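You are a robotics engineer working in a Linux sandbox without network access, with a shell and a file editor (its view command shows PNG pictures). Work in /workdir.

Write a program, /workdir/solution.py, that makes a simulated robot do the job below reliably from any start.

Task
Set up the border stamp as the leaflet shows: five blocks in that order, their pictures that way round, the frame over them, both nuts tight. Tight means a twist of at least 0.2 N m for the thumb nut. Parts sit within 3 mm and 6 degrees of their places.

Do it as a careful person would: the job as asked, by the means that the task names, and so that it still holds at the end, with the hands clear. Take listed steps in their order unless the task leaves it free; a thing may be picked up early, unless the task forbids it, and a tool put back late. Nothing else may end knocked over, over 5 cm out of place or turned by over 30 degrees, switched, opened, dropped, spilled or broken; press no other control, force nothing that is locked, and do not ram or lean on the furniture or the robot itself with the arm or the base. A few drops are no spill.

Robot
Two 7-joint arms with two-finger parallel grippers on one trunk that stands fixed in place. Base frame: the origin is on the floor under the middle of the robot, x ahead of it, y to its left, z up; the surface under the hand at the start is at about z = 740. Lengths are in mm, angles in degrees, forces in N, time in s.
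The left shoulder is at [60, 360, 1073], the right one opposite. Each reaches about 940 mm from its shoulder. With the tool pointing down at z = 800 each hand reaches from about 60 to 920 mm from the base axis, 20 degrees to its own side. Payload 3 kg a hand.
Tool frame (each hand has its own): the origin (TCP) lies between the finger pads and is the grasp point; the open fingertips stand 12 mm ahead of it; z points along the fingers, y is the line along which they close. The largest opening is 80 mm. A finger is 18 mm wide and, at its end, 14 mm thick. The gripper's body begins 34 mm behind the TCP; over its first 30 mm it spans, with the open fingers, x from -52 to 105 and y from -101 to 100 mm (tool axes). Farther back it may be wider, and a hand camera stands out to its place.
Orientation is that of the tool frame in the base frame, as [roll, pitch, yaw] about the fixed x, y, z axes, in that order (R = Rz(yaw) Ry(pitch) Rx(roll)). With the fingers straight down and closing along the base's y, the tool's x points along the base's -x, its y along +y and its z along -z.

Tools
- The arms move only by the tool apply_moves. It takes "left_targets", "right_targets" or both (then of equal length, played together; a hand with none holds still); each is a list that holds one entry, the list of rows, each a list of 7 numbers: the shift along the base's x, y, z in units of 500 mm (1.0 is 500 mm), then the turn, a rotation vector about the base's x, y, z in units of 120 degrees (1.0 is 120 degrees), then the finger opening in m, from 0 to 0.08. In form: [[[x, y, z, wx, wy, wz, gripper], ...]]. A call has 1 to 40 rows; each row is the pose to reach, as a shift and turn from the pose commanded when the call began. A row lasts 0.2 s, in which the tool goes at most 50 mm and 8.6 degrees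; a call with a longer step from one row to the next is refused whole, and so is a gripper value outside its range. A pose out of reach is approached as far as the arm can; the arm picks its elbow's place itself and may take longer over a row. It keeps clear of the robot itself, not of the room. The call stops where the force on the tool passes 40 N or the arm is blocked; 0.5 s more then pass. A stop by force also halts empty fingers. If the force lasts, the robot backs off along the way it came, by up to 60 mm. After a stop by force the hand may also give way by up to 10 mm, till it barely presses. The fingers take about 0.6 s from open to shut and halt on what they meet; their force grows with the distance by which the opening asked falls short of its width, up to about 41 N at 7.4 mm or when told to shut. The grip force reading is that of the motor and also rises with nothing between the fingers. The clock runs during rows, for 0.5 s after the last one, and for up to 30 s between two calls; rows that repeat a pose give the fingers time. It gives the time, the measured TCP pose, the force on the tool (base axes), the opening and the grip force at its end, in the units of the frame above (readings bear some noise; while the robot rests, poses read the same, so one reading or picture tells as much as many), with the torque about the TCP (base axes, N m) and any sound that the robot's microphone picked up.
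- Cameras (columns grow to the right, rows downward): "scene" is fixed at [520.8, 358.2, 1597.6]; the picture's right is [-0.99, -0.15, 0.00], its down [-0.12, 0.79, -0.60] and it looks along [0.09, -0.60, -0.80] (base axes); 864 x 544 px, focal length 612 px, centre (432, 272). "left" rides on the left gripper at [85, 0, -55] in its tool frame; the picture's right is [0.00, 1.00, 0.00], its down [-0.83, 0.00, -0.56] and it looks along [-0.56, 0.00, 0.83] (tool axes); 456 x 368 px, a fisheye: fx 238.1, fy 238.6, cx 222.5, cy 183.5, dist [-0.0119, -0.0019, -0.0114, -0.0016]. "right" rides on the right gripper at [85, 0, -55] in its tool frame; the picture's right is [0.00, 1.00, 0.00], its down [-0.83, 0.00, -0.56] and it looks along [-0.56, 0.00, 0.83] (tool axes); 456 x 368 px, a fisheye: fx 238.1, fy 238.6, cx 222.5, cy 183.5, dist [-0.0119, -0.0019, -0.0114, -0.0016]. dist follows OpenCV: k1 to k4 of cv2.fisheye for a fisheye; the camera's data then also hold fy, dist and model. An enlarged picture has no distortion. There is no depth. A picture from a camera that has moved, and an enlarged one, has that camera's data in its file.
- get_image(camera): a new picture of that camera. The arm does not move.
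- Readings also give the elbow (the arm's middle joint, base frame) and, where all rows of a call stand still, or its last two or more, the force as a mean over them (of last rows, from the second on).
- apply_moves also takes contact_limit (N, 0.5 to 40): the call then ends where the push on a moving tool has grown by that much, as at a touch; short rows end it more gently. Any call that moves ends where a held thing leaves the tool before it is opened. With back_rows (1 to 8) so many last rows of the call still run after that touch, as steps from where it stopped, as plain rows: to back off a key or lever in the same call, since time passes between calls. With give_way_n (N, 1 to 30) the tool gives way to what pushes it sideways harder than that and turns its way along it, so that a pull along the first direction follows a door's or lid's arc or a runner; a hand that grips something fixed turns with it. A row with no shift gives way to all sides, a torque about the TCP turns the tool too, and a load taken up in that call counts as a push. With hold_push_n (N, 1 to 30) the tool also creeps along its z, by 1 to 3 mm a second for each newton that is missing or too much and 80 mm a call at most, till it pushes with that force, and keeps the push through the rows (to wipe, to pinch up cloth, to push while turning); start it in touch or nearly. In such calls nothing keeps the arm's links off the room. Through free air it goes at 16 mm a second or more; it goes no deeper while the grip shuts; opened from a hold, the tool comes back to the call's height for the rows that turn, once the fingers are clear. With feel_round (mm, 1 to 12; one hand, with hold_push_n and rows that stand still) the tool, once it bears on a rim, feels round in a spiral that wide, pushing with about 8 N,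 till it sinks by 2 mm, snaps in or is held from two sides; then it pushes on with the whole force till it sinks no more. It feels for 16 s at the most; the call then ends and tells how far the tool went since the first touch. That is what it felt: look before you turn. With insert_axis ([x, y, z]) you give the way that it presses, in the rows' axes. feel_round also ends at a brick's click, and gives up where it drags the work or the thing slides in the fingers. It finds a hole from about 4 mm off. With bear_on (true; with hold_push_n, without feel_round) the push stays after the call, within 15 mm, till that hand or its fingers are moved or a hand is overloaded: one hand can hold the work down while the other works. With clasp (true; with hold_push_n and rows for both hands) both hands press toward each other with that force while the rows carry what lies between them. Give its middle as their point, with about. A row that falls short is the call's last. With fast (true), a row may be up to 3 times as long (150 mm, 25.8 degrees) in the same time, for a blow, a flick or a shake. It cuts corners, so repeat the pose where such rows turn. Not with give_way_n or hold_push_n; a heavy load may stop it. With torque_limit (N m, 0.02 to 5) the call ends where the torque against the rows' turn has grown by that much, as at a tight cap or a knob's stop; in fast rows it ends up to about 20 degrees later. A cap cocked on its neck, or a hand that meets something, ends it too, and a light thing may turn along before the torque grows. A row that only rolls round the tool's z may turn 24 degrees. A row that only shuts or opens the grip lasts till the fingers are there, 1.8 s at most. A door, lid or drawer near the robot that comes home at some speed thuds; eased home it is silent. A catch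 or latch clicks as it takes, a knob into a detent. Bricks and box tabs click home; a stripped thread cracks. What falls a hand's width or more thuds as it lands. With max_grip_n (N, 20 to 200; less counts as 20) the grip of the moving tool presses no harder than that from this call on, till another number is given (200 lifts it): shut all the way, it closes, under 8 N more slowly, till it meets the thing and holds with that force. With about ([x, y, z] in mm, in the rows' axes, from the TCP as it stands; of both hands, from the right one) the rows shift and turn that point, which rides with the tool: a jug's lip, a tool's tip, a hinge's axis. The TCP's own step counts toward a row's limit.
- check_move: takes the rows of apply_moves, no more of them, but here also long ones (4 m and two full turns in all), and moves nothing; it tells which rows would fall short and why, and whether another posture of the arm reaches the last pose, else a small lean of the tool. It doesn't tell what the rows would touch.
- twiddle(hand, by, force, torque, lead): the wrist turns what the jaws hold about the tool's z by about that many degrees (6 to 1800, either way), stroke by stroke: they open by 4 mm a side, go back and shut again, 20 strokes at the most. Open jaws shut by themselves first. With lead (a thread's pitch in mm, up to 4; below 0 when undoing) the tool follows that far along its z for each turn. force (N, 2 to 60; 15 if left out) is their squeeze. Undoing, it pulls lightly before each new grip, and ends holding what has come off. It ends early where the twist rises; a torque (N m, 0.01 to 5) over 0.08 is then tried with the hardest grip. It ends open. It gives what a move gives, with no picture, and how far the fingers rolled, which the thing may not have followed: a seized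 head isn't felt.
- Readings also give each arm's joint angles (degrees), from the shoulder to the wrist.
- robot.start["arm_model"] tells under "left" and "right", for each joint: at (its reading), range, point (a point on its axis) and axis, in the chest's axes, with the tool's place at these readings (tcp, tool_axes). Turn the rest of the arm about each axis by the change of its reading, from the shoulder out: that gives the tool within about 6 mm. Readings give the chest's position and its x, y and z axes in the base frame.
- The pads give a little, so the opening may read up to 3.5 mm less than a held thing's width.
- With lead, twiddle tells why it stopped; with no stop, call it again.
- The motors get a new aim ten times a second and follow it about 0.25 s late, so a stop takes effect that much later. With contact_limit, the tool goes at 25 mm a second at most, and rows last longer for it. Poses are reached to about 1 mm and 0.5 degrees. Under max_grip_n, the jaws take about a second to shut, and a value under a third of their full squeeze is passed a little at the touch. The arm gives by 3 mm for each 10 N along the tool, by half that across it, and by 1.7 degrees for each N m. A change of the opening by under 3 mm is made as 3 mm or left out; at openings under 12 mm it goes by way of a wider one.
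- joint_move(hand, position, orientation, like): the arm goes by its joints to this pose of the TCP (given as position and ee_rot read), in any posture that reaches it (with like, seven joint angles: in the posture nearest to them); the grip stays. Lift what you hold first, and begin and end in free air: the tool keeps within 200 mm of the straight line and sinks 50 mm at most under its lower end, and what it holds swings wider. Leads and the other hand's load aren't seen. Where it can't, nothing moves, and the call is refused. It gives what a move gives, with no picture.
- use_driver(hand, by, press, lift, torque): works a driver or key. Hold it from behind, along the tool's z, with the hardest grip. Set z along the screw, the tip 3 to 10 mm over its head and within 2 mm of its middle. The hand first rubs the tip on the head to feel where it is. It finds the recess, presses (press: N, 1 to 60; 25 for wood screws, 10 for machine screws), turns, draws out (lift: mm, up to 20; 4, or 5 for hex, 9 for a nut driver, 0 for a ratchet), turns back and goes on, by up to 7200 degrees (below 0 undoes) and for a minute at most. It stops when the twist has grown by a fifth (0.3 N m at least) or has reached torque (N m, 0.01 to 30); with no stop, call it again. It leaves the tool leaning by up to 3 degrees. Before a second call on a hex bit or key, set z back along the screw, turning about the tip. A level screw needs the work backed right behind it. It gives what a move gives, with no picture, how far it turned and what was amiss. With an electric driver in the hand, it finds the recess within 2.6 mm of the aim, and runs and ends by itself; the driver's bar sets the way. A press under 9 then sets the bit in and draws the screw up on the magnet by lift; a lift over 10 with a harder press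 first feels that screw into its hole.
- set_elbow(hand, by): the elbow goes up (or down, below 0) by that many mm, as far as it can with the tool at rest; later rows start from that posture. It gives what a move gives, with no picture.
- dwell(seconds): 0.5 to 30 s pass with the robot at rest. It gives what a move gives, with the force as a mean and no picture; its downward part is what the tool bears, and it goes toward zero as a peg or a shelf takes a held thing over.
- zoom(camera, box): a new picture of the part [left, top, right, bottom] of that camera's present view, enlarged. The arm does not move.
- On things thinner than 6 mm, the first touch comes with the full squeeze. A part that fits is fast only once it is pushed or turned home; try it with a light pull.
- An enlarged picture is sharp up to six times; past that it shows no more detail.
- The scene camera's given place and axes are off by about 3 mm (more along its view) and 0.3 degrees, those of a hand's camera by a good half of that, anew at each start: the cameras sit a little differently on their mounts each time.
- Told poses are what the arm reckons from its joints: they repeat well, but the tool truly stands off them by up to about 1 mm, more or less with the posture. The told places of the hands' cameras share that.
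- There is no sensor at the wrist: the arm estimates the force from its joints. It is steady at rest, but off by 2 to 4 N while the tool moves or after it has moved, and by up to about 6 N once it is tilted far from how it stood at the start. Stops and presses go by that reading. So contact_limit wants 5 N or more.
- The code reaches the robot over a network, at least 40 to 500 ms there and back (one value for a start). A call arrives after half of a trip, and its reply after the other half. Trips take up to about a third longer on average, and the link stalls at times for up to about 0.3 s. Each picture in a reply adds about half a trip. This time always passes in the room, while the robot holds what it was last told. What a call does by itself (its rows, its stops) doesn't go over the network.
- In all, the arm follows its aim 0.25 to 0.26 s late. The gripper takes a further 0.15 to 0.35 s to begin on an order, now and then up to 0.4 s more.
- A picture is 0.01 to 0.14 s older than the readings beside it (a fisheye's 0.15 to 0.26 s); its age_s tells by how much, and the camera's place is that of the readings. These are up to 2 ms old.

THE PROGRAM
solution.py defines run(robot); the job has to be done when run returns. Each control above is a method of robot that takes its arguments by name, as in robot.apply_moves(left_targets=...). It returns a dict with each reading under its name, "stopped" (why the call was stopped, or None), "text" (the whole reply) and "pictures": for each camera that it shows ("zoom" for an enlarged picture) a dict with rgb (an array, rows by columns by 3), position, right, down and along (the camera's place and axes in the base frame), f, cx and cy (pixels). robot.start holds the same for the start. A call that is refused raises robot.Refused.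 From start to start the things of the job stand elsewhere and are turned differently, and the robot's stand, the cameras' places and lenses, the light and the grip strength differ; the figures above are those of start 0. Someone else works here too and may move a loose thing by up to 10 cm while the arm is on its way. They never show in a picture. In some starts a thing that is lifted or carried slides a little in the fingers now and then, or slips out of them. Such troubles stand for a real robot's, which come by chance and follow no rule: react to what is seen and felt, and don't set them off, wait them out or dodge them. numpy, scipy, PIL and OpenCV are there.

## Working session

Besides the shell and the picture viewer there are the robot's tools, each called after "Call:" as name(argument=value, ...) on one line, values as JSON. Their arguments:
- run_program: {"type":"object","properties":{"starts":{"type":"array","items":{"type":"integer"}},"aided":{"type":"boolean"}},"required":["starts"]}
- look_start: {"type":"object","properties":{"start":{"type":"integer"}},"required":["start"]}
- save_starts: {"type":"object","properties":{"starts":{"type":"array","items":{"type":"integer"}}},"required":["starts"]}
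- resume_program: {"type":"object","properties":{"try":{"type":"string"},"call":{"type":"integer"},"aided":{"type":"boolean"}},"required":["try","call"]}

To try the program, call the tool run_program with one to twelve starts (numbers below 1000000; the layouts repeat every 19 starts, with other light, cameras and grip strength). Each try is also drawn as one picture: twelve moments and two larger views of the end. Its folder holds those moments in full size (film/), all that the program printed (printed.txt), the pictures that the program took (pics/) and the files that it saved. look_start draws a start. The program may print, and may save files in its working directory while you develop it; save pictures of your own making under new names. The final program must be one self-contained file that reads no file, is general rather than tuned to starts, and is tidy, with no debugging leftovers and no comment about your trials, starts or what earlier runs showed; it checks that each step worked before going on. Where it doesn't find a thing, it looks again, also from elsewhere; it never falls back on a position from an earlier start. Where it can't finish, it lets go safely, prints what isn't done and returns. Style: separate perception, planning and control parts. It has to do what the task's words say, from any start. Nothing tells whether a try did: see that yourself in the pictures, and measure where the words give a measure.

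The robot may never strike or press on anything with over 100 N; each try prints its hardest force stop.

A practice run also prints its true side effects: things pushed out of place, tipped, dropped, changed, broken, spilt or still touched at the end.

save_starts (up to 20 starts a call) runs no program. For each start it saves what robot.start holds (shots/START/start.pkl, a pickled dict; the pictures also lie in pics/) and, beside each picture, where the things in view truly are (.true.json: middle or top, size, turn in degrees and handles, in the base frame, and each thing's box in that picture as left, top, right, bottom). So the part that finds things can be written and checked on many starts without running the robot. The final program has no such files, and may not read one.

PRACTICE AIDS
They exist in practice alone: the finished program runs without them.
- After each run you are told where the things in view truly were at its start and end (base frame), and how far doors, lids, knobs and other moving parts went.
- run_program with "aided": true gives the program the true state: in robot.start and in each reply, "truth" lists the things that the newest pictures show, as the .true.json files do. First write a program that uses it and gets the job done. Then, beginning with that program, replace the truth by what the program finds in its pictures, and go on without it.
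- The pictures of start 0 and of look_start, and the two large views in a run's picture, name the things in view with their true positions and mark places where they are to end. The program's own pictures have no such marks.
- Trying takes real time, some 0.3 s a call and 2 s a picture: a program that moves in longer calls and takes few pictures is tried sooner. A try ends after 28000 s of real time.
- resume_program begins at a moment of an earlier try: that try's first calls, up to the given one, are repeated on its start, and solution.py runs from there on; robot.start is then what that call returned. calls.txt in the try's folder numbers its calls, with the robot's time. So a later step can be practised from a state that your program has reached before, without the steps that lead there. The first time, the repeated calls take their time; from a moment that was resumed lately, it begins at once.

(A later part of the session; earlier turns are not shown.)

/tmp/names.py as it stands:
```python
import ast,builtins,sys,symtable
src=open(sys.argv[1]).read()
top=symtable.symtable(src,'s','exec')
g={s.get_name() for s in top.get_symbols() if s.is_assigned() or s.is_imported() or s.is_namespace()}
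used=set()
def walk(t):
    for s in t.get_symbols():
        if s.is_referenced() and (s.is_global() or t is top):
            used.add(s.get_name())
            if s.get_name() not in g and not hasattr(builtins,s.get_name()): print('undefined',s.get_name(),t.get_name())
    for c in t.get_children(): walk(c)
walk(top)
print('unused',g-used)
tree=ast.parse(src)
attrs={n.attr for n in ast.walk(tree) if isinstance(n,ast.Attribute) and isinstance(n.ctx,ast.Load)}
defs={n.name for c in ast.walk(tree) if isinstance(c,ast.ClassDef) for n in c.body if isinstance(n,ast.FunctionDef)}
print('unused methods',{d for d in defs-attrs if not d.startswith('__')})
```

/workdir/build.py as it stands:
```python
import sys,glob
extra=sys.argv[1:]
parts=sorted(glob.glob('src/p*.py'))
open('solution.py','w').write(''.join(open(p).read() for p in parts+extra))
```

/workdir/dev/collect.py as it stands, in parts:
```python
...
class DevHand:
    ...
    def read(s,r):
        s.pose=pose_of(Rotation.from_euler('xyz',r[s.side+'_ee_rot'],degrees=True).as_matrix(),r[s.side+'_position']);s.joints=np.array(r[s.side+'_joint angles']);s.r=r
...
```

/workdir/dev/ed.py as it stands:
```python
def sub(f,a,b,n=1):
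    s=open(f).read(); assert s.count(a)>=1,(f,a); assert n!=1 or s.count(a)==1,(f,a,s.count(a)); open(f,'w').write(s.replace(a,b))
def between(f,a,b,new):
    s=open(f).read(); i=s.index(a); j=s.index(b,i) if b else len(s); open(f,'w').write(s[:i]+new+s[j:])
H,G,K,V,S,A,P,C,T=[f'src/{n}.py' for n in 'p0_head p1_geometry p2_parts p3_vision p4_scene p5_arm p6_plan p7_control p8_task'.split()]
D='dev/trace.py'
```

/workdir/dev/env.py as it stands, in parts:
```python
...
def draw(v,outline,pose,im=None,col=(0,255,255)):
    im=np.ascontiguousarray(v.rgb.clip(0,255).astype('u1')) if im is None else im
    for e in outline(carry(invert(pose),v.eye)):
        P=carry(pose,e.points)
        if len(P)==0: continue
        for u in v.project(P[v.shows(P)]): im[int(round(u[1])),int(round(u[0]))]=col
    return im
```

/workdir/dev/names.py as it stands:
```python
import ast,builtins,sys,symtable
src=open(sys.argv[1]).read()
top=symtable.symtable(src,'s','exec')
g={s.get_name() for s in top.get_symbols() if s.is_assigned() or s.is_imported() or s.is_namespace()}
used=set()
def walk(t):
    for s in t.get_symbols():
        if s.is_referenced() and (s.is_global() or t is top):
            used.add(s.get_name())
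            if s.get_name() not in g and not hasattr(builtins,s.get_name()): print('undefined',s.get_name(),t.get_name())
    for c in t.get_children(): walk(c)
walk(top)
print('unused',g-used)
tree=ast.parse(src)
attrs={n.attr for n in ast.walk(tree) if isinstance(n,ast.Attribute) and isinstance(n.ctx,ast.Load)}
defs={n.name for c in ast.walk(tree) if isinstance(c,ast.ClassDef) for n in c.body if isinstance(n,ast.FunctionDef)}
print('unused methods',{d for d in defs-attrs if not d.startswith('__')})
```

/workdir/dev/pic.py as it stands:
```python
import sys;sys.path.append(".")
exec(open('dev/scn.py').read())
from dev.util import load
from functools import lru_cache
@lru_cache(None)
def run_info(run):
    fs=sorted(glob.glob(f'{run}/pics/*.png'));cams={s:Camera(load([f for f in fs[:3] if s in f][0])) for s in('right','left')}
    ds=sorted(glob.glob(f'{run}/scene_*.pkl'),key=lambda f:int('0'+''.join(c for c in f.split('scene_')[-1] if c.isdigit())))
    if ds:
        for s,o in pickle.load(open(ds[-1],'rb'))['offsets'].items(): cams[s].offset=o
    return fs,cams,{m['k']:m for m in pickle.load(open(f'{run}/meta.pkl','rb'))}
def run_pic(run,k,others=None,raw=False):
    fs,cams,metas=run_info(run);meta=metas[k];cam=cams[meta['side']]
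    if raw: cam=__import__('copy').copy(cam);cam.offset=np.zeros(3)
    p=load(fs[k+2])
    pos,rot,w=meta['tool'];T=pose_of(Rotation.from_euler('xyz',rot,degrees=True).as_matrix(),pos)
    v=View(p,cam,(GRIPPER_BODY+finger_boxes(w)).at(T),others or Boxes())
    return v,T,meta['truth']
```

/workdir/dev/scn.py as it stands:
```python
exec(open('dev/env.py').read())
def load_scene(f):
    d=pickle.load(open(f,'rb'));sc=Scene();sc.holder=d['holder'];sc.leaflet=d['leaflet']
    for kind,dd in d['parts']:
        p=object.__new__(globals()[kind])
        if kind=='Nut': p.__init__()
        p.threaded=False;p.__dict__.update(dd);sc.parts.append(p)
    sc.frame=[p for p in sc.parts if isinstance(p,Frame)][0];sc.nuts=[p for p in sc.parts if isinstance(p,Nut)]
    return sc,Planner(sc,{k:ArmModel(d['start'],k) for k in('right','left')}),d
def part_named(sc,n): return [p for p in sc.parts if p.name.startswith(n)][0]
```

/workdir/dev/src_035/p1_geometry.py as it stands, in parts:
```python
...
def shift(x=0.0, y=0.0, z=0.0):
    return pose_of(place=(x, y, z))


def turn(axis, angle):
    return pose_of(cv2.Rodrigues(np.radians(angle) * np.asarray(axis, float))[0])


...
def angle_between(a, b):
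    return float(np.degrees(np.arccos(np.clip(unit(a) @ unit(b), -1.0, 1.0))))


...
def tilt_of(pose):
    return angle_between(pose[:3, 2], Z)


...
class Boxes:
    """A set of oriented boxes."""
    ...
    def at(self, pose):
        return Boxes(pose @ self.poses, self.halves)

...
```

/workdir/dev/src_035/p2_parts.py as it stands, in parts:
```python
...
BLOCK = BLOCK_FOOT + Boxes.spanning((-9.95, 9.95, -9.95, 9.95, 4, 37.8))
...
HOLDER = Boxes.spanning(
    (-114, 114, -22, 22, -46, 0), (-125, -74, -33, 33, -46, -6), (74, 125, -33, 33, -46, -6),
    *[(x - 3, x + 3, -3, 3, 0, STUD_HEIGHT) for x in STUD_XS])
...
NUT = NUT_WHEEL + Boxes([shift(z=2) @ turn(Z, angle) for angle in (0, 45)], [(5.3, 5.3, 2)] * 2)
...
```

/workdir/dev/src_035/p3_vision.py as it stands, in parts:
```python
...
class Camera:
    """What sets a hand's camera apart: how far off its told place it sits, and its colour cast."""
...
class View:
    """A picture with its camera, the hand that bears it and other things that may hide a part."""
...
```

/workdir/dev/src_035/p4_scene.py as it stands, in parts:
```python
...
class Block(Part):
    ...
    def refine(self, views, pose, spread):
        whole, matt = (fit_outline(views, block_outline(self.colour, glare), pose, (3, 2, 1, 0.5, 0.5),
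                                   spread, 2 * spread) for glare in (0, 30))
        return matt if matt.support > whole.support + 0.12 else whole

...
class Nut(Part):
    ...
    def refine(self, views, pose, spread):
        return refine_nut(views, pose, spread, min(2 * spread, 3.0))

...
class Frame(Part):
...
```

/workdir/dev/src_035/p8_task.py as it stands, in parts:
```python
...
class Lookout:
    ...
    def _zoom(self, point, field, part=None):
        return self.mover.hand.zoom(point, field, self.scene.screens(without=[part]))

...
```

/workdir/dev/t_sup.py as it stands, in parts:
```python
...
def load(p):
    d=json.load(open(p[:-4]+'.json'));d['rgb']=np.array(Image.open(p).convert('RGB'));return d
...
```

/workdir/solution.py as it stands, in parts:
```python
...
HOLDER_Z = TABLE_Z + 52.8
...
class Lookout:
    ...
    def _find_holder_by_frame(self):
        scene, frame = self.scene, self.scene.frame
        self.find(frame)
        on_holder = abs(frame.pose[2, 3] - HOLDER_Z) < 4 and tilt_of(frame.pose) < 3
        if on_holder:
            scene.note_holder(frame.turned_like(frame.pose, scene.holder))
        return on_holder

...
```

Call:
run_program(starts=[112,113,114,115,116,117,118,119,120,121,122,123], aided=false)

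```text
start 112: the program ran to its end; ended at 1032 s after 529 calls; force stops 0; side effects: none; picture: runs/035_start112/film.png
truly, at the start (base frame, mm): orange carrot block middle [761.0, -349.0, 767.0], turned -72.0 degrees; yellow flower block middle [850.0, -148.0, 751.0], turned -21.0 degrees; pink rabbit block middle [656.0, -412.0, 767.0], turned -127.0 degrees; blue egg block middle [743.0, 84.0, 767.0], turned 131.0 degrees; red heart block middle [754.0, -110.0, 767.0], turned 14.0 degrees; clamp frame middle [616.0, -149.0, 759.0], turned -90.0 degrees; thumb nut middle [636.0, 57.0, 754.0], turned 29.0 degrees; thumb nut middle [746.0, -255.0, 754.0], turned -179.0 degrees; stamp holder middle [698.0, -149.0, 779.0], turned -90.0 degrees; green star block middle [703.0, -329.0, 767.0], turned -90.0 degrees; stamp kit board middle [698.0, -149.0, 763.0], turned -90.0 degrees
truly, at the end (base frame, mm): orange carrot block middle [699.0, -97.0, 805.0], turned -90.0 degrees; yellow flower block middle [698.0, -123.0, 805.0], turned 90.0 degrees; pink rabbit block middle [698.0, -149.0, 805.0], turned -90.0 degrees; blue egg block middle [698.0, -175.0, 805.0], turned -90.0 degrees; red heart block middle [698.0, -201.0, 805.0], turned -90.0 degrees; clamp frame middle [699.0, -149.0, 795.0], turned -90.0 degrees; thumb nut middle [699.0, -49.0, 805.0], turned 86.0 degrees; thumb nut middle [698.0, -249.0, 805.0], turned -104.0 degrees; green star block middle [703.0, -329.0, 767.0], turned -90.0 degrees
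Trying again, as the frame has slipped out of the fingers.
Trying again, as the orange block cannot be seated as it lies in the fingers.
Trying again, as the frame lies otherwise than it did.
The stamp is set up and both nuts are tight.

start 113: the program ran to its end; ended at 1071 s after 508 calls; force stops 0; side effects: none; picture: runs/035_start113/film.png
truly, at the start (base frame, mm): orange carrot block middle [834.0, -226.0, 763.0], turned -75.0 degrees; yellow flower block middle [836.0, -103.0, 760.0], turned 34.0 degrees; pink rabbit block middle [765.0, -257.0, 767.0], turned 73.0 degrees; blue egg block middle [852.0, 86.0, 751.0], turned -48.0 degrees; red heart block middle [786.0, -146.0, 767.0], turned 84.0 degrees; clamp frame middle [616.0, -149.0, 759.0], turned -90.0 degrees; thumb nut middle [607.0, 7.0, 754.0], turned -123.0 degrees; thumb nut middle [659.0, -372.0, 754.0], turned -103.0 degrees; green star block middle [703.0, -329.0, 767.0], turned -90.0 degrees; stamp holder middle [698.0, -149.0, 779.0], turned -90.0 degrees; stamp kit board middle [698.0, -149.0, 763.0], turned -90.0 degrees
truly, at the end (base frame, mm): orange carrot block middle [699.0, -98.0, 805.0], turned -90.0 degrees; yellow flower block middle [699.0, -123.0, 805.0], turned 90.0 degrees; pink rabbit block middle [699.0, -149.0, 805.0], turned -90.0 degrees; blue egg block middle [699.0, -175.0, 805.0], turned -90.0 degrees; red heart block middle [699.0, -201.0, 805.0], turned -90.0 degrees; clamp frame middle [700.0, -150.0, 795.0], turned -90.0 degrees; thumb nut middle [699.0, -49.0, 805.0], turned -65.0 degrees; thumb nut middle [700.0, -249.0, 805.0], turned -57.0 degrees; green star block middle [704.0, -329.0, 767.0], turned -90.0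 degrees
The stamp is set up and both nuts are tight.

start 114: the program ran to its end; ended at 1218 s after 519 calls; force stops 0; side effects: none; picture: runs/035_start114/film.png
truly, at the start (base frame, mm): orange carrot block middle [732.0, -254.0, 767.0], turned -67.0 degrees; yellow flower block middle [755.0, -51.0, 767.0], turned 174.0 degrees; pink rabbit block middle [669.0, -468.0, 767.0], turned -167.0 degrees; blue egg block middle [666.0, 19.0, 767.0], turned 66.0 degrees; red heart block middle [744.0, 77.0, 767.0], turned -151.0 degrees; clamp frame middle [566.0, -149.0, 759.0], turned -90.0 degrees; thumb nut middle [547.0, 72.0, 754.0], turned -133.0 degrees; thumb nut middle [765.0, -402.0, 754.0], turned 77.0 degrees; green star block middle [653.0, -329.0, 767.0], turned -90.0 degrees; stamp holder middle [648.0, -149.0, 779.0], turned -90.0 degrees; stamp kit board middle [648.0, -149.0, 763.0], turned -90.0 degrees
truly, at the end (base frame, mm): orange carrot block middle [647.0, -97.0, 805.0], turned -90.0 degrees; yellow flower block middle [647.0, -123.0, 805.0], turned 90.0 degrees; pink rabbit block middle [647.0, -149.0, 805.0], turned -90.0 degrees; blue egg block middle [647.0, -175.0, 805.0], turned -90.0 degrees; red heart block middle [647.0, -201.0, 805.0], turned -90.0 degrees; clamp frame middle [647.0, -149.0, 795.0], turned -90.0 degrees; thumb nut middle [647.0, -49.0, 805.0], turned -100.0 degrees; thumb nut middle [647.0, -249.0, 805.0], turned 104.0 degrees; green star block middle [652.0, -329.0, 767.0], turned -90.0 degrees
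Trying again, as the frame has slipped out of the fingers.
Trying again, as the orange block cannot be seated as it lies in the fingers.
Trying again, as the orange block has slipped out of the fingers.
Trying again, as the yellow block cannot be seated as it lies in the fingers.
Trying again, as the red block cannot be seated as it lies in the fingers.
Trying again, as the red block has slipped out of the fingers.
Trying again, as the left nut has slipped out of the fingers.
The stamp is set up and both nuts are tight.

start 115: the program ran to its end; ended at 1253 s after 620 calls; force stops 0; side effects: none; picture: runs/035_start115/film.png
truly, at the start (base frame, mm): orange carrot block middle [837.0, -269.0, 760.0], turned -80.0 degrees; yellow flower block middle [752.0, 126.0, 767.0], turned 140.0 degrees; pink rabbit block middle [779.0, -362.0, 767.0], turned -46.0 degrees; blue egg block middle [791.0, -160.0, 767.0], turned -170.0 degrees; red heart block middle [806.0, 105.0, 767.0], turned 153.0 degrees; clamp frame middle [616.0, -149.0, 759.0], turned -90.0 degrees; thumb nut middle [642.0, 101.0, 754.0], turned 1.0 degrees; thumb nut middle [572.0, -422.0, 751.0], turned 164.0 degrees; green star block middle [703.0, -329.0, 767.0], turned -90.0 degrees; stamp holder middle [698.0, -149.0, 779.0], turned -90.0 degrees; stamp kit board middle [698.0, -149.0, 763.0], turned -90.0 degrees
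truly, at the end (base frame, mm): orange carrot block middle [697.0, -97.0, 805.0], turned -90.0 degrees; yellow flower block middle [698.0, -124.0, 805.0], turned 90.0 degrees; pink rabbit block middle [698.0, -149.0, 805.0], turned -90.0 degrees; blue egg block middle [698.0, -175.0, 805.0], turned -90.0 degrees; red heart block middle [698.0, -201.0, 805.0], turned -90.0 degrees; clamp frame middle [698.0, -149.0, 795.0], turned -90.0 degrees; thumb nut middle [697.0, -49.0, 805.0], turned 61.0 degrees; thumb nut middle [698.0, -249.0, 805.0], turned -177.0 degrees; green star block middle [703.0, -329.0, 767.0], turned -90.0 degrees
Trying again, as the yellow block has slipped out of the fingers.
Trying again, as the yellow block has slipped out of the fingers.
Trying again, as the red block has slipped out of the fingers.
The stamp is set up and both nuts are tight.

start 116: the program ran to its end; ended at 848 s after 413 calls; force stops 0; side effects: none; picture: runs/035_start116/film.png
truly, at the start (base frame, mm): orange carrot block middle [787.0, -337.0, 767.0], turned -179.0 degrees; yellow flower block middle [799.0, -181.0, 767.0], turned -65.0 degrees; pink rabbit block middle [776.0, -227.0, 767.0], turned -147.0 degrees; blue egg block middle [810.0, -28.0, 767.0], turned -176.0 degrees; red heart block middle [743.0, 21.0, 767.0], turned 45.0 degrees; clamp frame middle [616.0, -149.0, 759.0], turned -90.0 degrees; thumb nut middle [611.0, 154.0, 754.0], turned 81.0 degrees; thumb nut middle [833.0, -253.0, 747.0], turned 39.0 degrees; stamp holder middle [698.0, -149.0, 779.0], turned -90.0 degrees; green star block middle [703.0, -329.0, 767.0], turned -90.0 degrees
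truly, at the end (base frame, mm): orange carrot block middle [697.0, -98.0, 805.0], turned -90.0 degrees; yellow flower block middle [697.0, -124.0, 805.0], turned -90.0 degrees; pink rabbit block middle [697.0, -150.0, 805.0], turned -90.0 degrees; blue egg block middle [696.0, -176.0, 805.0], turned -90.0 degrees; red heart block middle [696.0, -201.0, 805.0], turned -90.0 degrees; clamp frame middle [697.0, -150.0, 795.0], turned -90.0 degrees; thumb nut middle [697.0, -50.0, 805.0], turned 149.0 degrees; thumb nut middle [696.0, -250.0, 805.0], turned 92.0 degrees; green star block middle [702.0, -329.0, 767.0], turned -90.0 degrees
The stamp is set up and both nuts are tight.

start 117: the program ran to its end; ended at 1024 s after 418 calls; force stops 0; side effects: none; picture: runs/035_start117/film.png
truly, at the start (base frame, mm): orange carrot block middle [794.0, -333.0, 767.0], turned 74.0 degrees; yellow flower block middle [769.0, -206.0, 767.0], turned -1.0 degrees; pink rabbit block middle [759.0, -409.0, 767.0], turned 12.0 degrees; blue egg block middle [717.0, 212.0, 751.0], turned 117.0 degrees; red heart block middle [789.0, 23.0, 767.0], turned -18.0 degrees; clamp frame middle [616.0, -149.0, 759.0], turned -90.0 degrees; thumb nut middle [675.0, 81.0, 754.0], turned -147.0 degrees; thumb nut middle [587.0, -339.0, 754.0], turned 124.0 degrees; stamp holder middle [698.0, -149.0, 779.0], turned -90.0 degrees; green star block middle [703.0, -329.0, 767.0], turned -90.0 degrees; stamp kit board middle [698.0, -149.0, 763.0], turned -90.0 degrees
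truly, at the end (base frame, mm): orange carrot block middle [699.0, -98.0, 805.0], turned -90.0 degrees; yellow flower block middle [699.0, -123.0, 805.0], turned 90.0 degrees; pink rabbit block middle [699.0, -149.0, 805.0], turned -90.0 degrees; blue egg block middle [699.0, -176.0, 805.0], turned -90.0 degrees; red heart block middle [699.0, -201.0, 805.0], turned -90.0 degrees; clamp frame middle [699.0, -150.0, 795.0], turned -90.0 degrees; thumb nut middle [699.0, -50.0, 805.0], turned -124.0 degrees; thumb nut middle [699.0, -250.0, 805.0], turned 178.0 degrees; green star block middle [704.0, -329.0, 767.0], turned -90.0 degrees
Trying again, as the blue block lies otherwise than it did.
The stamp is set up and both nuts are tight.

start 118: the program ran to its end; ended at 1311 s after 564 calls; force stops 0; side effects: none; picture: runs/035_start118/film.png
truly, at the start (base frame, mm): orange carrot block middle [712.0, -325.0, 767.0], turned 47.0 degrees; yellow flower block middle [715.0, 120.0, 767.0], turned -44.0 degrees; pink rabbit block middle [544.0, -439.0, 767.0], turned -117.0 degrees; blue egg block middle [746.0, -87.0, 767.0], turned 88.0 degrees; red heart block middle [809.0, -148.0, 751.0], turned 151.0 degrees; clamp frame middle [566.0, -199.0, 759.0], turned -90.0 degrees; thumb nut middle [578.0, 8.0, 754.0], turned -111.0 degrees; thumb nut middle [597.0, -442.0, 754.0], turned 159.0 degrees; green star block middle [653.0, -379.0, 767.0], turned -90.0 degrees; stamp holder middle [648.0, -199.0, 779.0], turned -90.0 degrees; stamp kit board middle [648.0, -199.0, 763.0], turned -90.0 degrees
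truly, at the end (base frame, mm): orange carrot block middle [648.0, -148.0, 805.0], turned -90.0 degrees; yellow flower block middle [648.0, -173.0, 805.0], turned -90.0 degrees; pink rabbit block middle [648.0, -199.0, 805.0], turned -90.0 degrees; blue egg block middle [647.0, -226.0, 805.0], turned -90.0 degrees; red heart block middle [648.0, -251.0, 805.0], turned -90.0 degrees; clamp frame middle [648.0, -200.0, 795.0], turned 90.0 degrees; thumb nut middle [648.0, -100.0, 805.0], turned -67.0 degrees; thumb nut middle [647.0, -300.0, 805.0], turned -146.0 degrees; green star block middle [653.0, -379.0, 767.0], turned -90.0 degrees; stamp holder middle [648.0, -200.0, 779.0], turned -90.0 degrees
Trying again, as the orange block has slipped out of the fingers.
Trying again, as the orange block has slipped out of the fingers.
Trying again, as the red block lies otherwise than it did.
The stamp is set up and both nuts are tight.

start 119: the program ran to its end; ended at 973 s after 407 calls; force stops 0; side effects: none; picture: runs/035_start119/film.png
truly, at the start (base frame, mm): orange carrot block middle [539.0, -430.0, 767.0], turned -74.0 degrees; yellow flower block middle [756.0, 13.0, 767.0], turned -19.0 degrees; pink rabbit block middle [605.0, -342.0, 767.0], turned 153.0 degrees; blue egg block middle [709.0, 76.0, 767.0], turned -32.0 degrees; red heart block middle [707.0, -147.0, 767.0], turned -127.0 degrees; clamp frame middle [566.0, -149.0, 759.0], turned -90.0 degrees; thumb nut middle [702.0, -261.0, 754.0], turned -136.0 degrees; thumb nut middle [512.0, -309.0, 747.0], turned 85.0 degrees; stamp holder middle [648.0, -149.0, 779.0], turned -90.0 degrees; stamp kit board middle [648.0, -149.0, 763.0], turned -90.0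 degrees; green star block middle [653.0, -329.0, 767.0], turned -90.0 degrees
truly, at the end (base frame, mm): orange carrot block middle [648.0, -99.0, 805.0], turned -90.0 degrees; yellow flower block middle [648.0, -125.0, 805.0], turned -90.0 degrees; pink rabbit block middle [648.0, -151.0, 805.0], turned -90.0 degrees; blue egg block middle [648.0, -177.0, 805.0], turned -90.0 degrees; red heart block middle [648.0, -202.0, 805.0], turned -90.0 degrees; clamp frame middle [648.0, -150.0, 795.0], turned -90.0 degrees; thumb nut middle [648.0, -50.0, 805.0], turned -65.0 degrees; thumb nut middle [647.0, -250.0, 805.0], turned 121.0 degrees; green star block middle [653.0, -330.0, 767.0], turned -90.0 degrees
The stamp is set up and both nuts are tight.

start 120: the program ran to its end; ended at 852 s after 385 calls; force stops 0; side effects: none; picture: runs/035_start120/film.png
truly, at the start (base frame, mm): orange carrot block middle [785.0, -435.0, 767.0], turned 71.0 degrees; yellow flower block middle [791.0, -110.0, 767.0], turned 171.0 degrees; pink rabbit block middle [712.0, -430.0, 767.0], turned 18.0 degrees; blue egg block middle [729.0, 57.0, 767.0], turned -131.0 degrees; red heart block middle [772.0, -14.0, 767.0], turned 82.0 degrees; clamp frame middle [616.0, -199.0, 759.0], turned -90.0 degrees; thumb nut middle [597.0, -16.0, 754.0], turned -38.0 degrees; thumb nut middle [652.0, -515.0, 754.0], turned 169.0 degrees; green star block middle [703.0, -379.0, 767.0], turned -90.0 degrees; stamp holder middle [698.0, -199.0, 779.0], turned -90.0 degrees; stamp kit board middle [698.0, -199.0, 763.0], turned -90.0 degrees
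truly, at the end (base frame, mm): orange carrot block middle [698.0, -147.0, 805.0], turned -90.0 degrees; yellow flower block middle [698.0, -173.0, 805.0], turned 91.0 degrees; pink rabbit block middle [698.0, -199.0, 805.0], turned -89.0 degrees; blue egg block middle [698.0, -225.0, 805.0], turned -89.0 degrees; red heart block middle [698.0, -251.0, 805.0], turned -90.0 degrees; clamp frame middle [698.0, -200.0, 795.0], turned 90.0 degrees; thumb nut middle [698.0, -99.0, 805.0], turned 32.0 degrees; thumb nut middle [698.0, -299.0, 805.0], turned -115.0 degrees; green star block middle [703.0, -379.0, 767.0], turned -90.0 degrees
The stamp is set up and both nuts are tight.

start 121: the program ran to its end; ended at 1124 s after 474 calls; force stops 0; side effects: none; picture: runs/035_start121/film.png
truly, at the start (base frame, mm): orange carrot block middle [739.0, -386.0, 767.0], turned 150.0 degrees; yellow flower block middle [630.0, 42.0, 767.0], turned 160.0 degrees; pink rabbit block middle [586.0, -405.0, 767.0], turned 23.0 degrees; blue egg block middle [787.0, -57.0, 760.0], turned 156.0 degrees; red heart block middle [681.0, 201.0, 763.0], turned 154.0 degrees; clamp frame middle [566.0, -149.0, 759.0], turned -90.0 degrees; thumb nut middle [555.0, 145.0, 754.0], turned 157.0 degrees; thumb nut middle [704.0, -306.0, 754.0], turned 133.0 degrees; green star block middle [653.0, -329.0, 767.0], turned -90.0 degrees; stamp holder middle [648.0, -149.0, 779.0], turned -90.0 degrees; stamp kit board middle [648.0, -149.0, 763.0], turned -90.0 degrees
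truly, at the end (base frame, mm): orange carrot block middle [648.0, -98.0, 805.0], turned -90.0 degrees; yellow flower block middle [648.0, -123.0, 805.0], turned 90.0 degrees; pink rabbit block middle [648.0, -149.0, 805.0], turned -90.0 degrees; blue egg block middle [648.0, -175.0, 805.0], turned -90.0 degrees; red heart block middle [648.0, -201.0, 805.0], turned -90.0 degrees; clamp frame middle [648.0, -150.0, 795.0], turned -90.0 degrees; thumb nut middle [648.0, -49.0, 805.0], turned -151.0 degrees; thumb nut middle [648.0, -249.0, 805.0], turned -2.0 degrees; green star block middle [653.0, -329.0, 767.0], turned -90.0 degrees
Trying again, as the orange block cannot be seated as it lies in the fingers.
Trying again, as the left nut has slipped out of the fingers.
Trying again, as the right nut has slipped out of the fingers.
The stamp is set up and both nuts are tight.

start 122: the program ran to its end; ended at 892 s after 406 calls; force stops 0; side effects: none; picture: runs/035_start122/film.png
truly, at the start (base frame, mm): orange carrot block middle [734.0, -272.0, 767.0], turned -164.0 degrees; yellow flower block middle [658.0, 53.0, 767.0], turned -29.0 degrees; pink rabbit block middle [611.0, -384.0, 767.0], turned -46.0 degrees; blue egg block middle [788.0, -131.0, 760.0], turned 77.0 degrees; red heart block middle [668.0, 146.0, 767.0], turned 22.0 degrees; clamp frame middle [566.0, -149.0, 759.0], turned -90.0 degrees; thumb nut middle [577.0, 147.0, 754.0], turned 81.0 degrees; thumb nut middle [715.0, -356.0, 754.0], turned -56.0 degrees; green star block middle [653.0, -329.0, 767.0], turned -90.0 degrees; stamp holder middle [648.0, -149.0, 779.0], turned -90.0 degrees; stamp kit board middle [648.0, -149.0, 763.0], turned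 -90.0 degrees
truly, at the end (base frame, mm): orange carrot block middle [650.0, -98.0, 805.0], turned -90.0 degrees; yellow flower block middle [649.0, -124.0, 805.0], turned -91.0 degrees; pink rabbit block middle [649.0, -150.0, 805.0], turned -91.0 degrees; blue egg block middle [649.0, -176.0, 805.0], turned -91.0 degrees; red heart block middle [649.0, -202.0, 805.0], turned -90.0 degrees; clamp frame middle [649.0, -149.0, 795.0], turned -90.0 degrees; thumb nut middle [650.0, -50.0, 805.0], turned 146.0 degrees; thumb nut middle [649.0, -250.0, 805.0], turned -1.0 degrees; green star block middle [654.0, -329.0, 767.0], turned -90.0 degrees
Trying again, as the red block lies otherwise than it did.
Trying again, as the red block lies otherwise than it did.
Trying again, as the holder is not to be seen.
The stamp is set up and both nuts are tight.

start 123: the program ran to its end; ended at 877 s after 410 calls; force stops 0; side effects: none; picture: runs/035_start123/film.png
truly, at the start (base frame, mm): orange carrot block middle [583.0, -463.0, 767.0], turned -11.0 degrees; yellow flower block middle [728.0, -198.0, 767.0], turned -109.0 degrees; pink rabbit block middle [508.0, -118.0, 760.0], turned -171.0 degrees; blue egg block middle [711.0, -13.0, 767.0], turned -51.0 degrees; red heart block middle [717.0, 113.0, 767.0], turned -16.0 degrees; clamp frame middle [566.0, -149.0, 759.0], turned -90.0 degrees; thumb nut middle [554.0, 64.0, 754.0], turned -130.0 degrees; thumb nut middle [533.0, -294.0, 754.0], turned -38.0 degrees; green star block middle [653.0, -329.0, 767.0], turned -90.0 degrees; stamp holder middle [648.0, -149.0, 779.0], turned -90.0 degrees; stamp kit board middle [648.0, -149.0, 763.0], turned -90.0 degrees
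truly, at the end (base frame, mm): orange carrot block middle [649.0, -98.0, 805.0], turned -90.0 degrees; yellow flower block middle [649.0, -124.0, 805.0], turned -91.0 degrees; pink rabbit block middle [649.0, -150.0, 805.0], turned -91.0 degrees; blue egg block middle [648.0, -176.0, 805.0], turned -91.0 degrees; red heart block middle [649.0, -201.0, 805.0], turned -90.0 degrees; clamp frame middle [649.0, -150.0, 795.0], turned -91.0 degrees; thumb nut middle [650.0, -50.0, 805.0], turned -65.0 degrees; thumb nut middle [648.0, -250.0, 805.0], turned 30.0 degrees; green star block middle [654.0, -329.0, 767.0], turned -90.0 degrees
The stamp is set up and both nuts are tight.
```

```bash
cd /workdir; cd runs/035_start122/pics && python3 - <<'EOF'
import json,glob
fs=sorted(glob.glob('*.json'),key=lambda f:int(f.split('_')[0]))
print(len(fs))
for f in fs[-22:]:
    d=json.load(open(f)); print(f,[round(x) for x in d['position']],[round(x,2) for x in d['along']],round(d['f']))
print([f for f in fs if 'zoom' not in f])
EOF
```

```text
114
385_zoom.json [650, -135, 922] [-0.0, 0.56, -0.83] 759
396_zoom.json [628, 28, 949] [0.15, -0.54, -0.83] 889
398_zoom.json [569, -70, 950] [0.54, 0.15, -0.83] 890
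400_zoom.json [648, -336, 919] [0.0, 0.57, -0.82] 764
412_zoom.json [569, -271, 948] [0.54, 0.14, -0.83] 891
414_zoom.json [627, -172, 948] [0.15, -0.54, -0.83] 883
418_zoom.json [649, -136, 919] [0.0, 0.57, -0.82] 753
430_zoom.json [591, -109, 949] [0.4, 0.4, -0.83] 891
432_zoom.json [592, 8, 948] [0.4, -0.4, -0.83] 890
434_zoom.json [567, -129, 938] [0.55, -0.14, -0.83] 106
436_right.json [475, -142, 1001] [0.54, -0.14, -0.83] 238
438_right.json [570, 54, 1036] [0.36, -0.1, -0.93] 238
440_right.json [570, -389, 1036] [0.36, -0.09, -0.93] 238
442_right.json [710, -166, 1036] [0.36, -0.1, -0.93] 238
445_right.json [429, -168, 1036] [0.37, -0.1, -0.93] 238
447_zoom.json [569, -129, 939] [0.55, -0.14, -0.83] 106
449_zoom.json [580, -150, 981] [0.56, -0.01, -0.83] 730
450_zoom.json [580, -150, 981] [0.56, -0.01, -0.83] 756
451_zoom.json [580, -150, 981] [0.56, -0.01, -0.83] 772
452_zoom.json [580, -150, 981] [0.56, -0.01, -0.83] 749
453_zoom.json [580, -150, 981] [0.56, -0.01, -0.83] 728
454_zoom.json [580, -150, 981] [0.56, -0.01, -0.83] 106
['000_left.json', '000_scene.json', '000_right.json', '004_right.json', '017_right.json', '019_right.json', '021_right.json', '436_right.json', '438_right.json', '440_right.json', '442_right.json', '445_right.json']
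```

View /workdir/runs/035_start114/film.png

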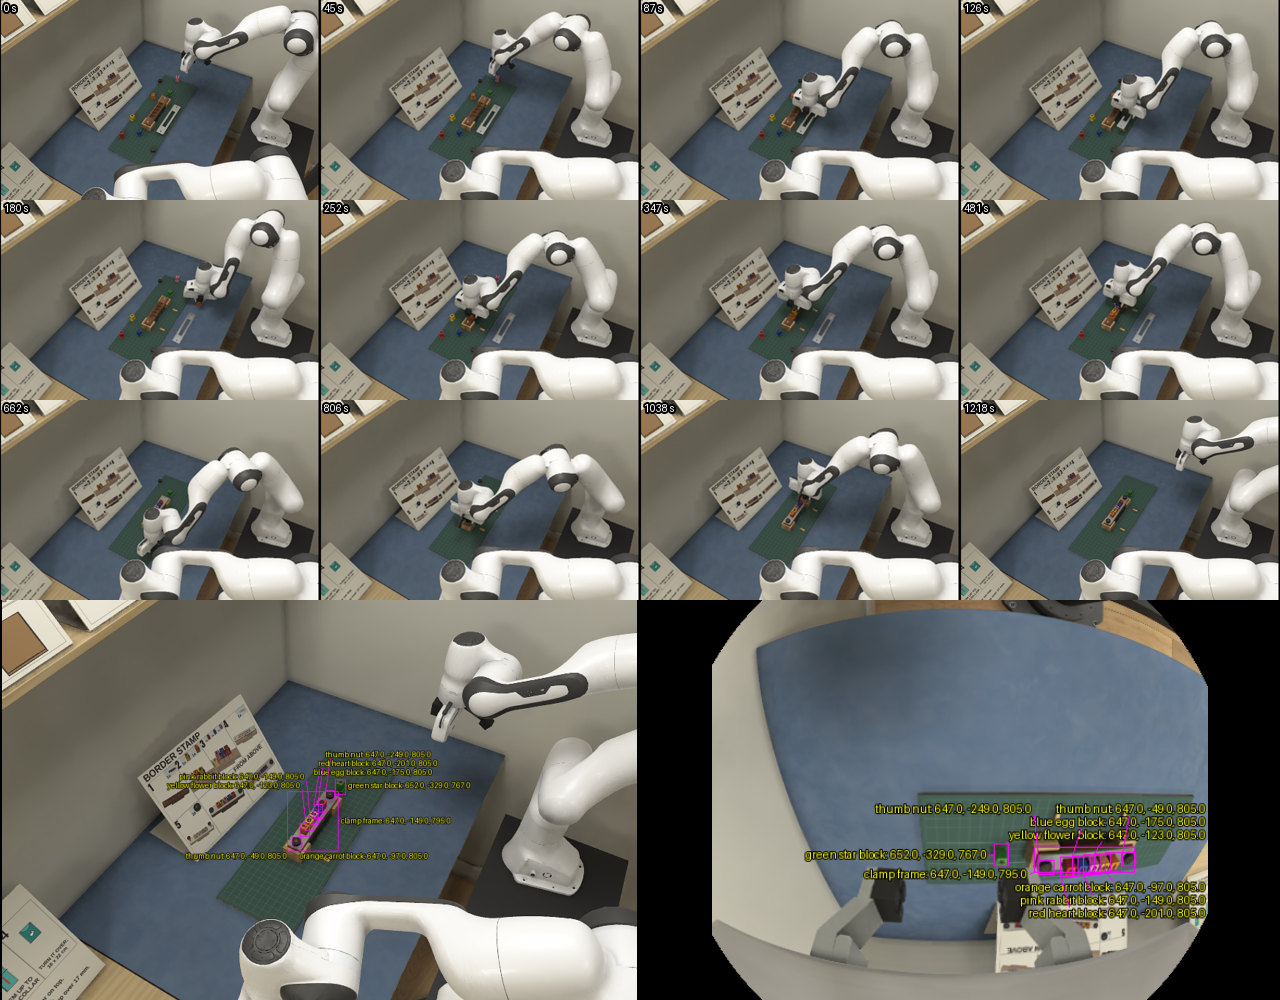

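```bash
cd /workdir && cat > dev/t_122.py <<'EOF'
exec(open('dev/pic.py').read())
d='runs/035_start122/pics/';cam=Camera(load(d+'000_right.png'))
P=shift(649,-149,793)@turn(Z,-90);ims=[]
others=BLOCK.at(P@shift(-52,0,-8))
for x in(-26,0,26,52): others+=BLOCK.at(P@shift(x,0,-8))
for x in(-100,100): others+=NUT.at(P@shift(x,0,5))
for k in (434,447,454):
    v=View(load(d+f'{k}_zoom.png'),cam,Boxes(),others+HOLDER.at(P))
    for dx in (0,1.5,-1.5):
        f=Frame().refine([v],shift(dx,dx,0)@P,20.0)
        print(k,dx,round(f.support,2),f.pose[:3,3].round(1),'tilt',round(tilt_of(f.pose),1),'slope',round(angle_between(f.pose[:3,0],Z)-90,1))
    ims.append(draw(v,frame_outline,f.pose))
cv2.imwrite('tmp.png',np.hstack(ims)[...,::-1])
EOF
python3 dev/t_122.py; grep -h -B1 "find_holder" runs/02[78]_*/out.txt runs/03[04]_*/out.txt | grep "see frame" | sed 's/.*err//' | awk '{print}' | tr -d '[]' | awk '{print $3, $5}' | sort -n | awk '{printf "%s,%s  ",$1,$2}'
```

```text
434 0 0.92 [ 647.3 -151.3  794.3] tilt 2.9 slope -1.0
434 1.5 0.92 [ 647.3 -151.3  794.3] tilt 2.9 slope -1.0
434 -1.5 0.92 [ 647.3 -151.3  794.3] tilt 2.9 slope -1.0
447 0 0.9 [ 647.  -152.6  794.1] tilt 1.9 slope 0.1
447 1.5 0.9 [ 647.  -152.6  794.1] tilt 2.0 slope 0.0
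447 -1.5 0.9 [ 646.9 -152.6  794.1] tilt 1.9 slope 0.1
454 0 0.92 [ 648.3 -153.4  795. ] tilt 4.5 slope 0.7
454 1.5 0.92 [ 648.3 -153.3  795. ] tilt 4.5 slope 0.7
454 -1.5 0.93 [ 648.3 -153.4  795. ] tilt 4.5 slope 0.7
0.5,tilt0/0  0.6,tilt0/0  0.7,tilt0/0  0.8,tilt0/0  0.8,tilt0/0  0.9,tilt0/0  0.9,tilt0/0  0.9,tilt0/0  0.9,tilt0/0  0.9,tilt0/0  1.,tilt0/0  1.,tilt0/0  1.1,tilt0/0  1.2,tilt0/0  1.2,tilt0/0  1.2,tilt0/0  1.3,tilt0/0  1.3,tilt0/0  1.3,tilt0/0  1.4,tilt0/0  1.4,tilt0/0  1.5,tilt0/0  1.5,tilt0/0  1.5,tilt0/0  1.6,tilt0/0  1.6,tilt0/0  1.6,tilt0/0  1.6,tilt1/0  1.7,tilt0/0  1.7,tilt0/0  1.7,tilt0/0  1.7,tilt0/0  1.8,tilt0/0  1.8,tilt0/0  1.8,tilt0/0  2.,tilt0/0  2.,tilt0/0  2.,tilt0/0  2.1,tilt0/0  2.3,tilt0/0  2.5,tilt0/0  2.7,tilt0/0  
```

View /workdir/tmp.png

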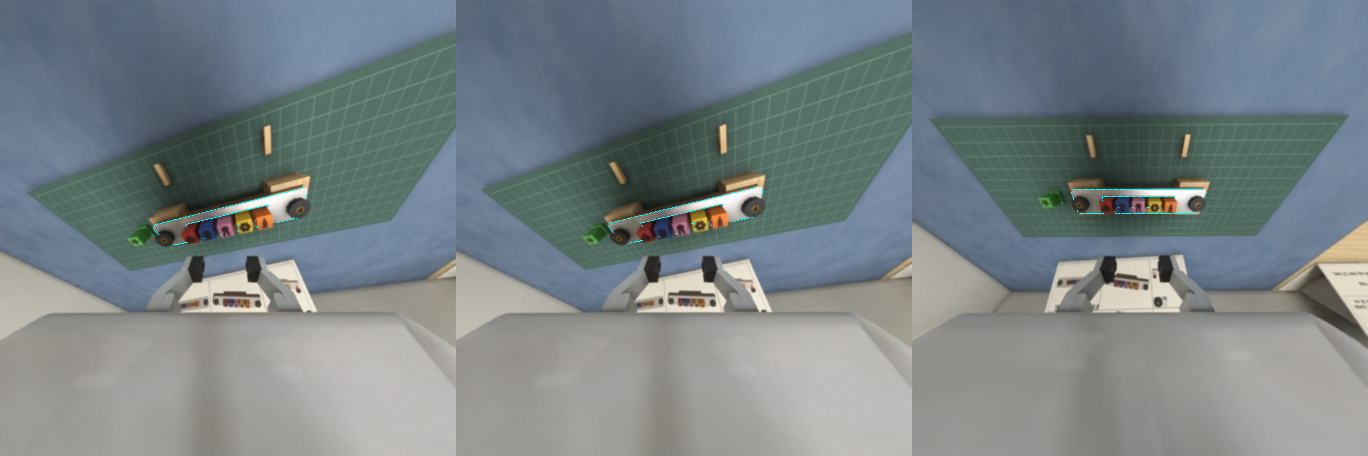

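```bash
cd /workdir && python3 - <<'EOF'
exec(open('dev/ed.py').read())
sub(T,"abs(frame.pose[2, 3] - HOLDER_Z) < 4 and tilt_of(frame.pose) < 3","abs(frame.pose[2, 3] - HOLDER_Z) < 4 and tilt_of(frame.pose) < 6")
EOF
python3 build.py && awk 'length>120' solution.py; python3 dev/names.py solution.py; rm -rf dev/src_036 && cp -r src dev/src_036; md5sum solution.py; grep -h SOUND runs/02[678]_*/out.txt runs/03[04]_*/out.txt | sed 's/^\[[^]]*\] *//' | sed 's/[0-9.]\+/N/g' | sort | uniq -c | sort -rn | head; grep -n "#" solution.py | grep -v "====" | grep -iE "start [0-9]|run [0-9]|trial|earlier run|layout|debug"
```

```text
unused {'run'}
unused methods set()
2003cbe41ff4e90130da232a6f44679d  solution.py
      3 SOUND heard: thud
```

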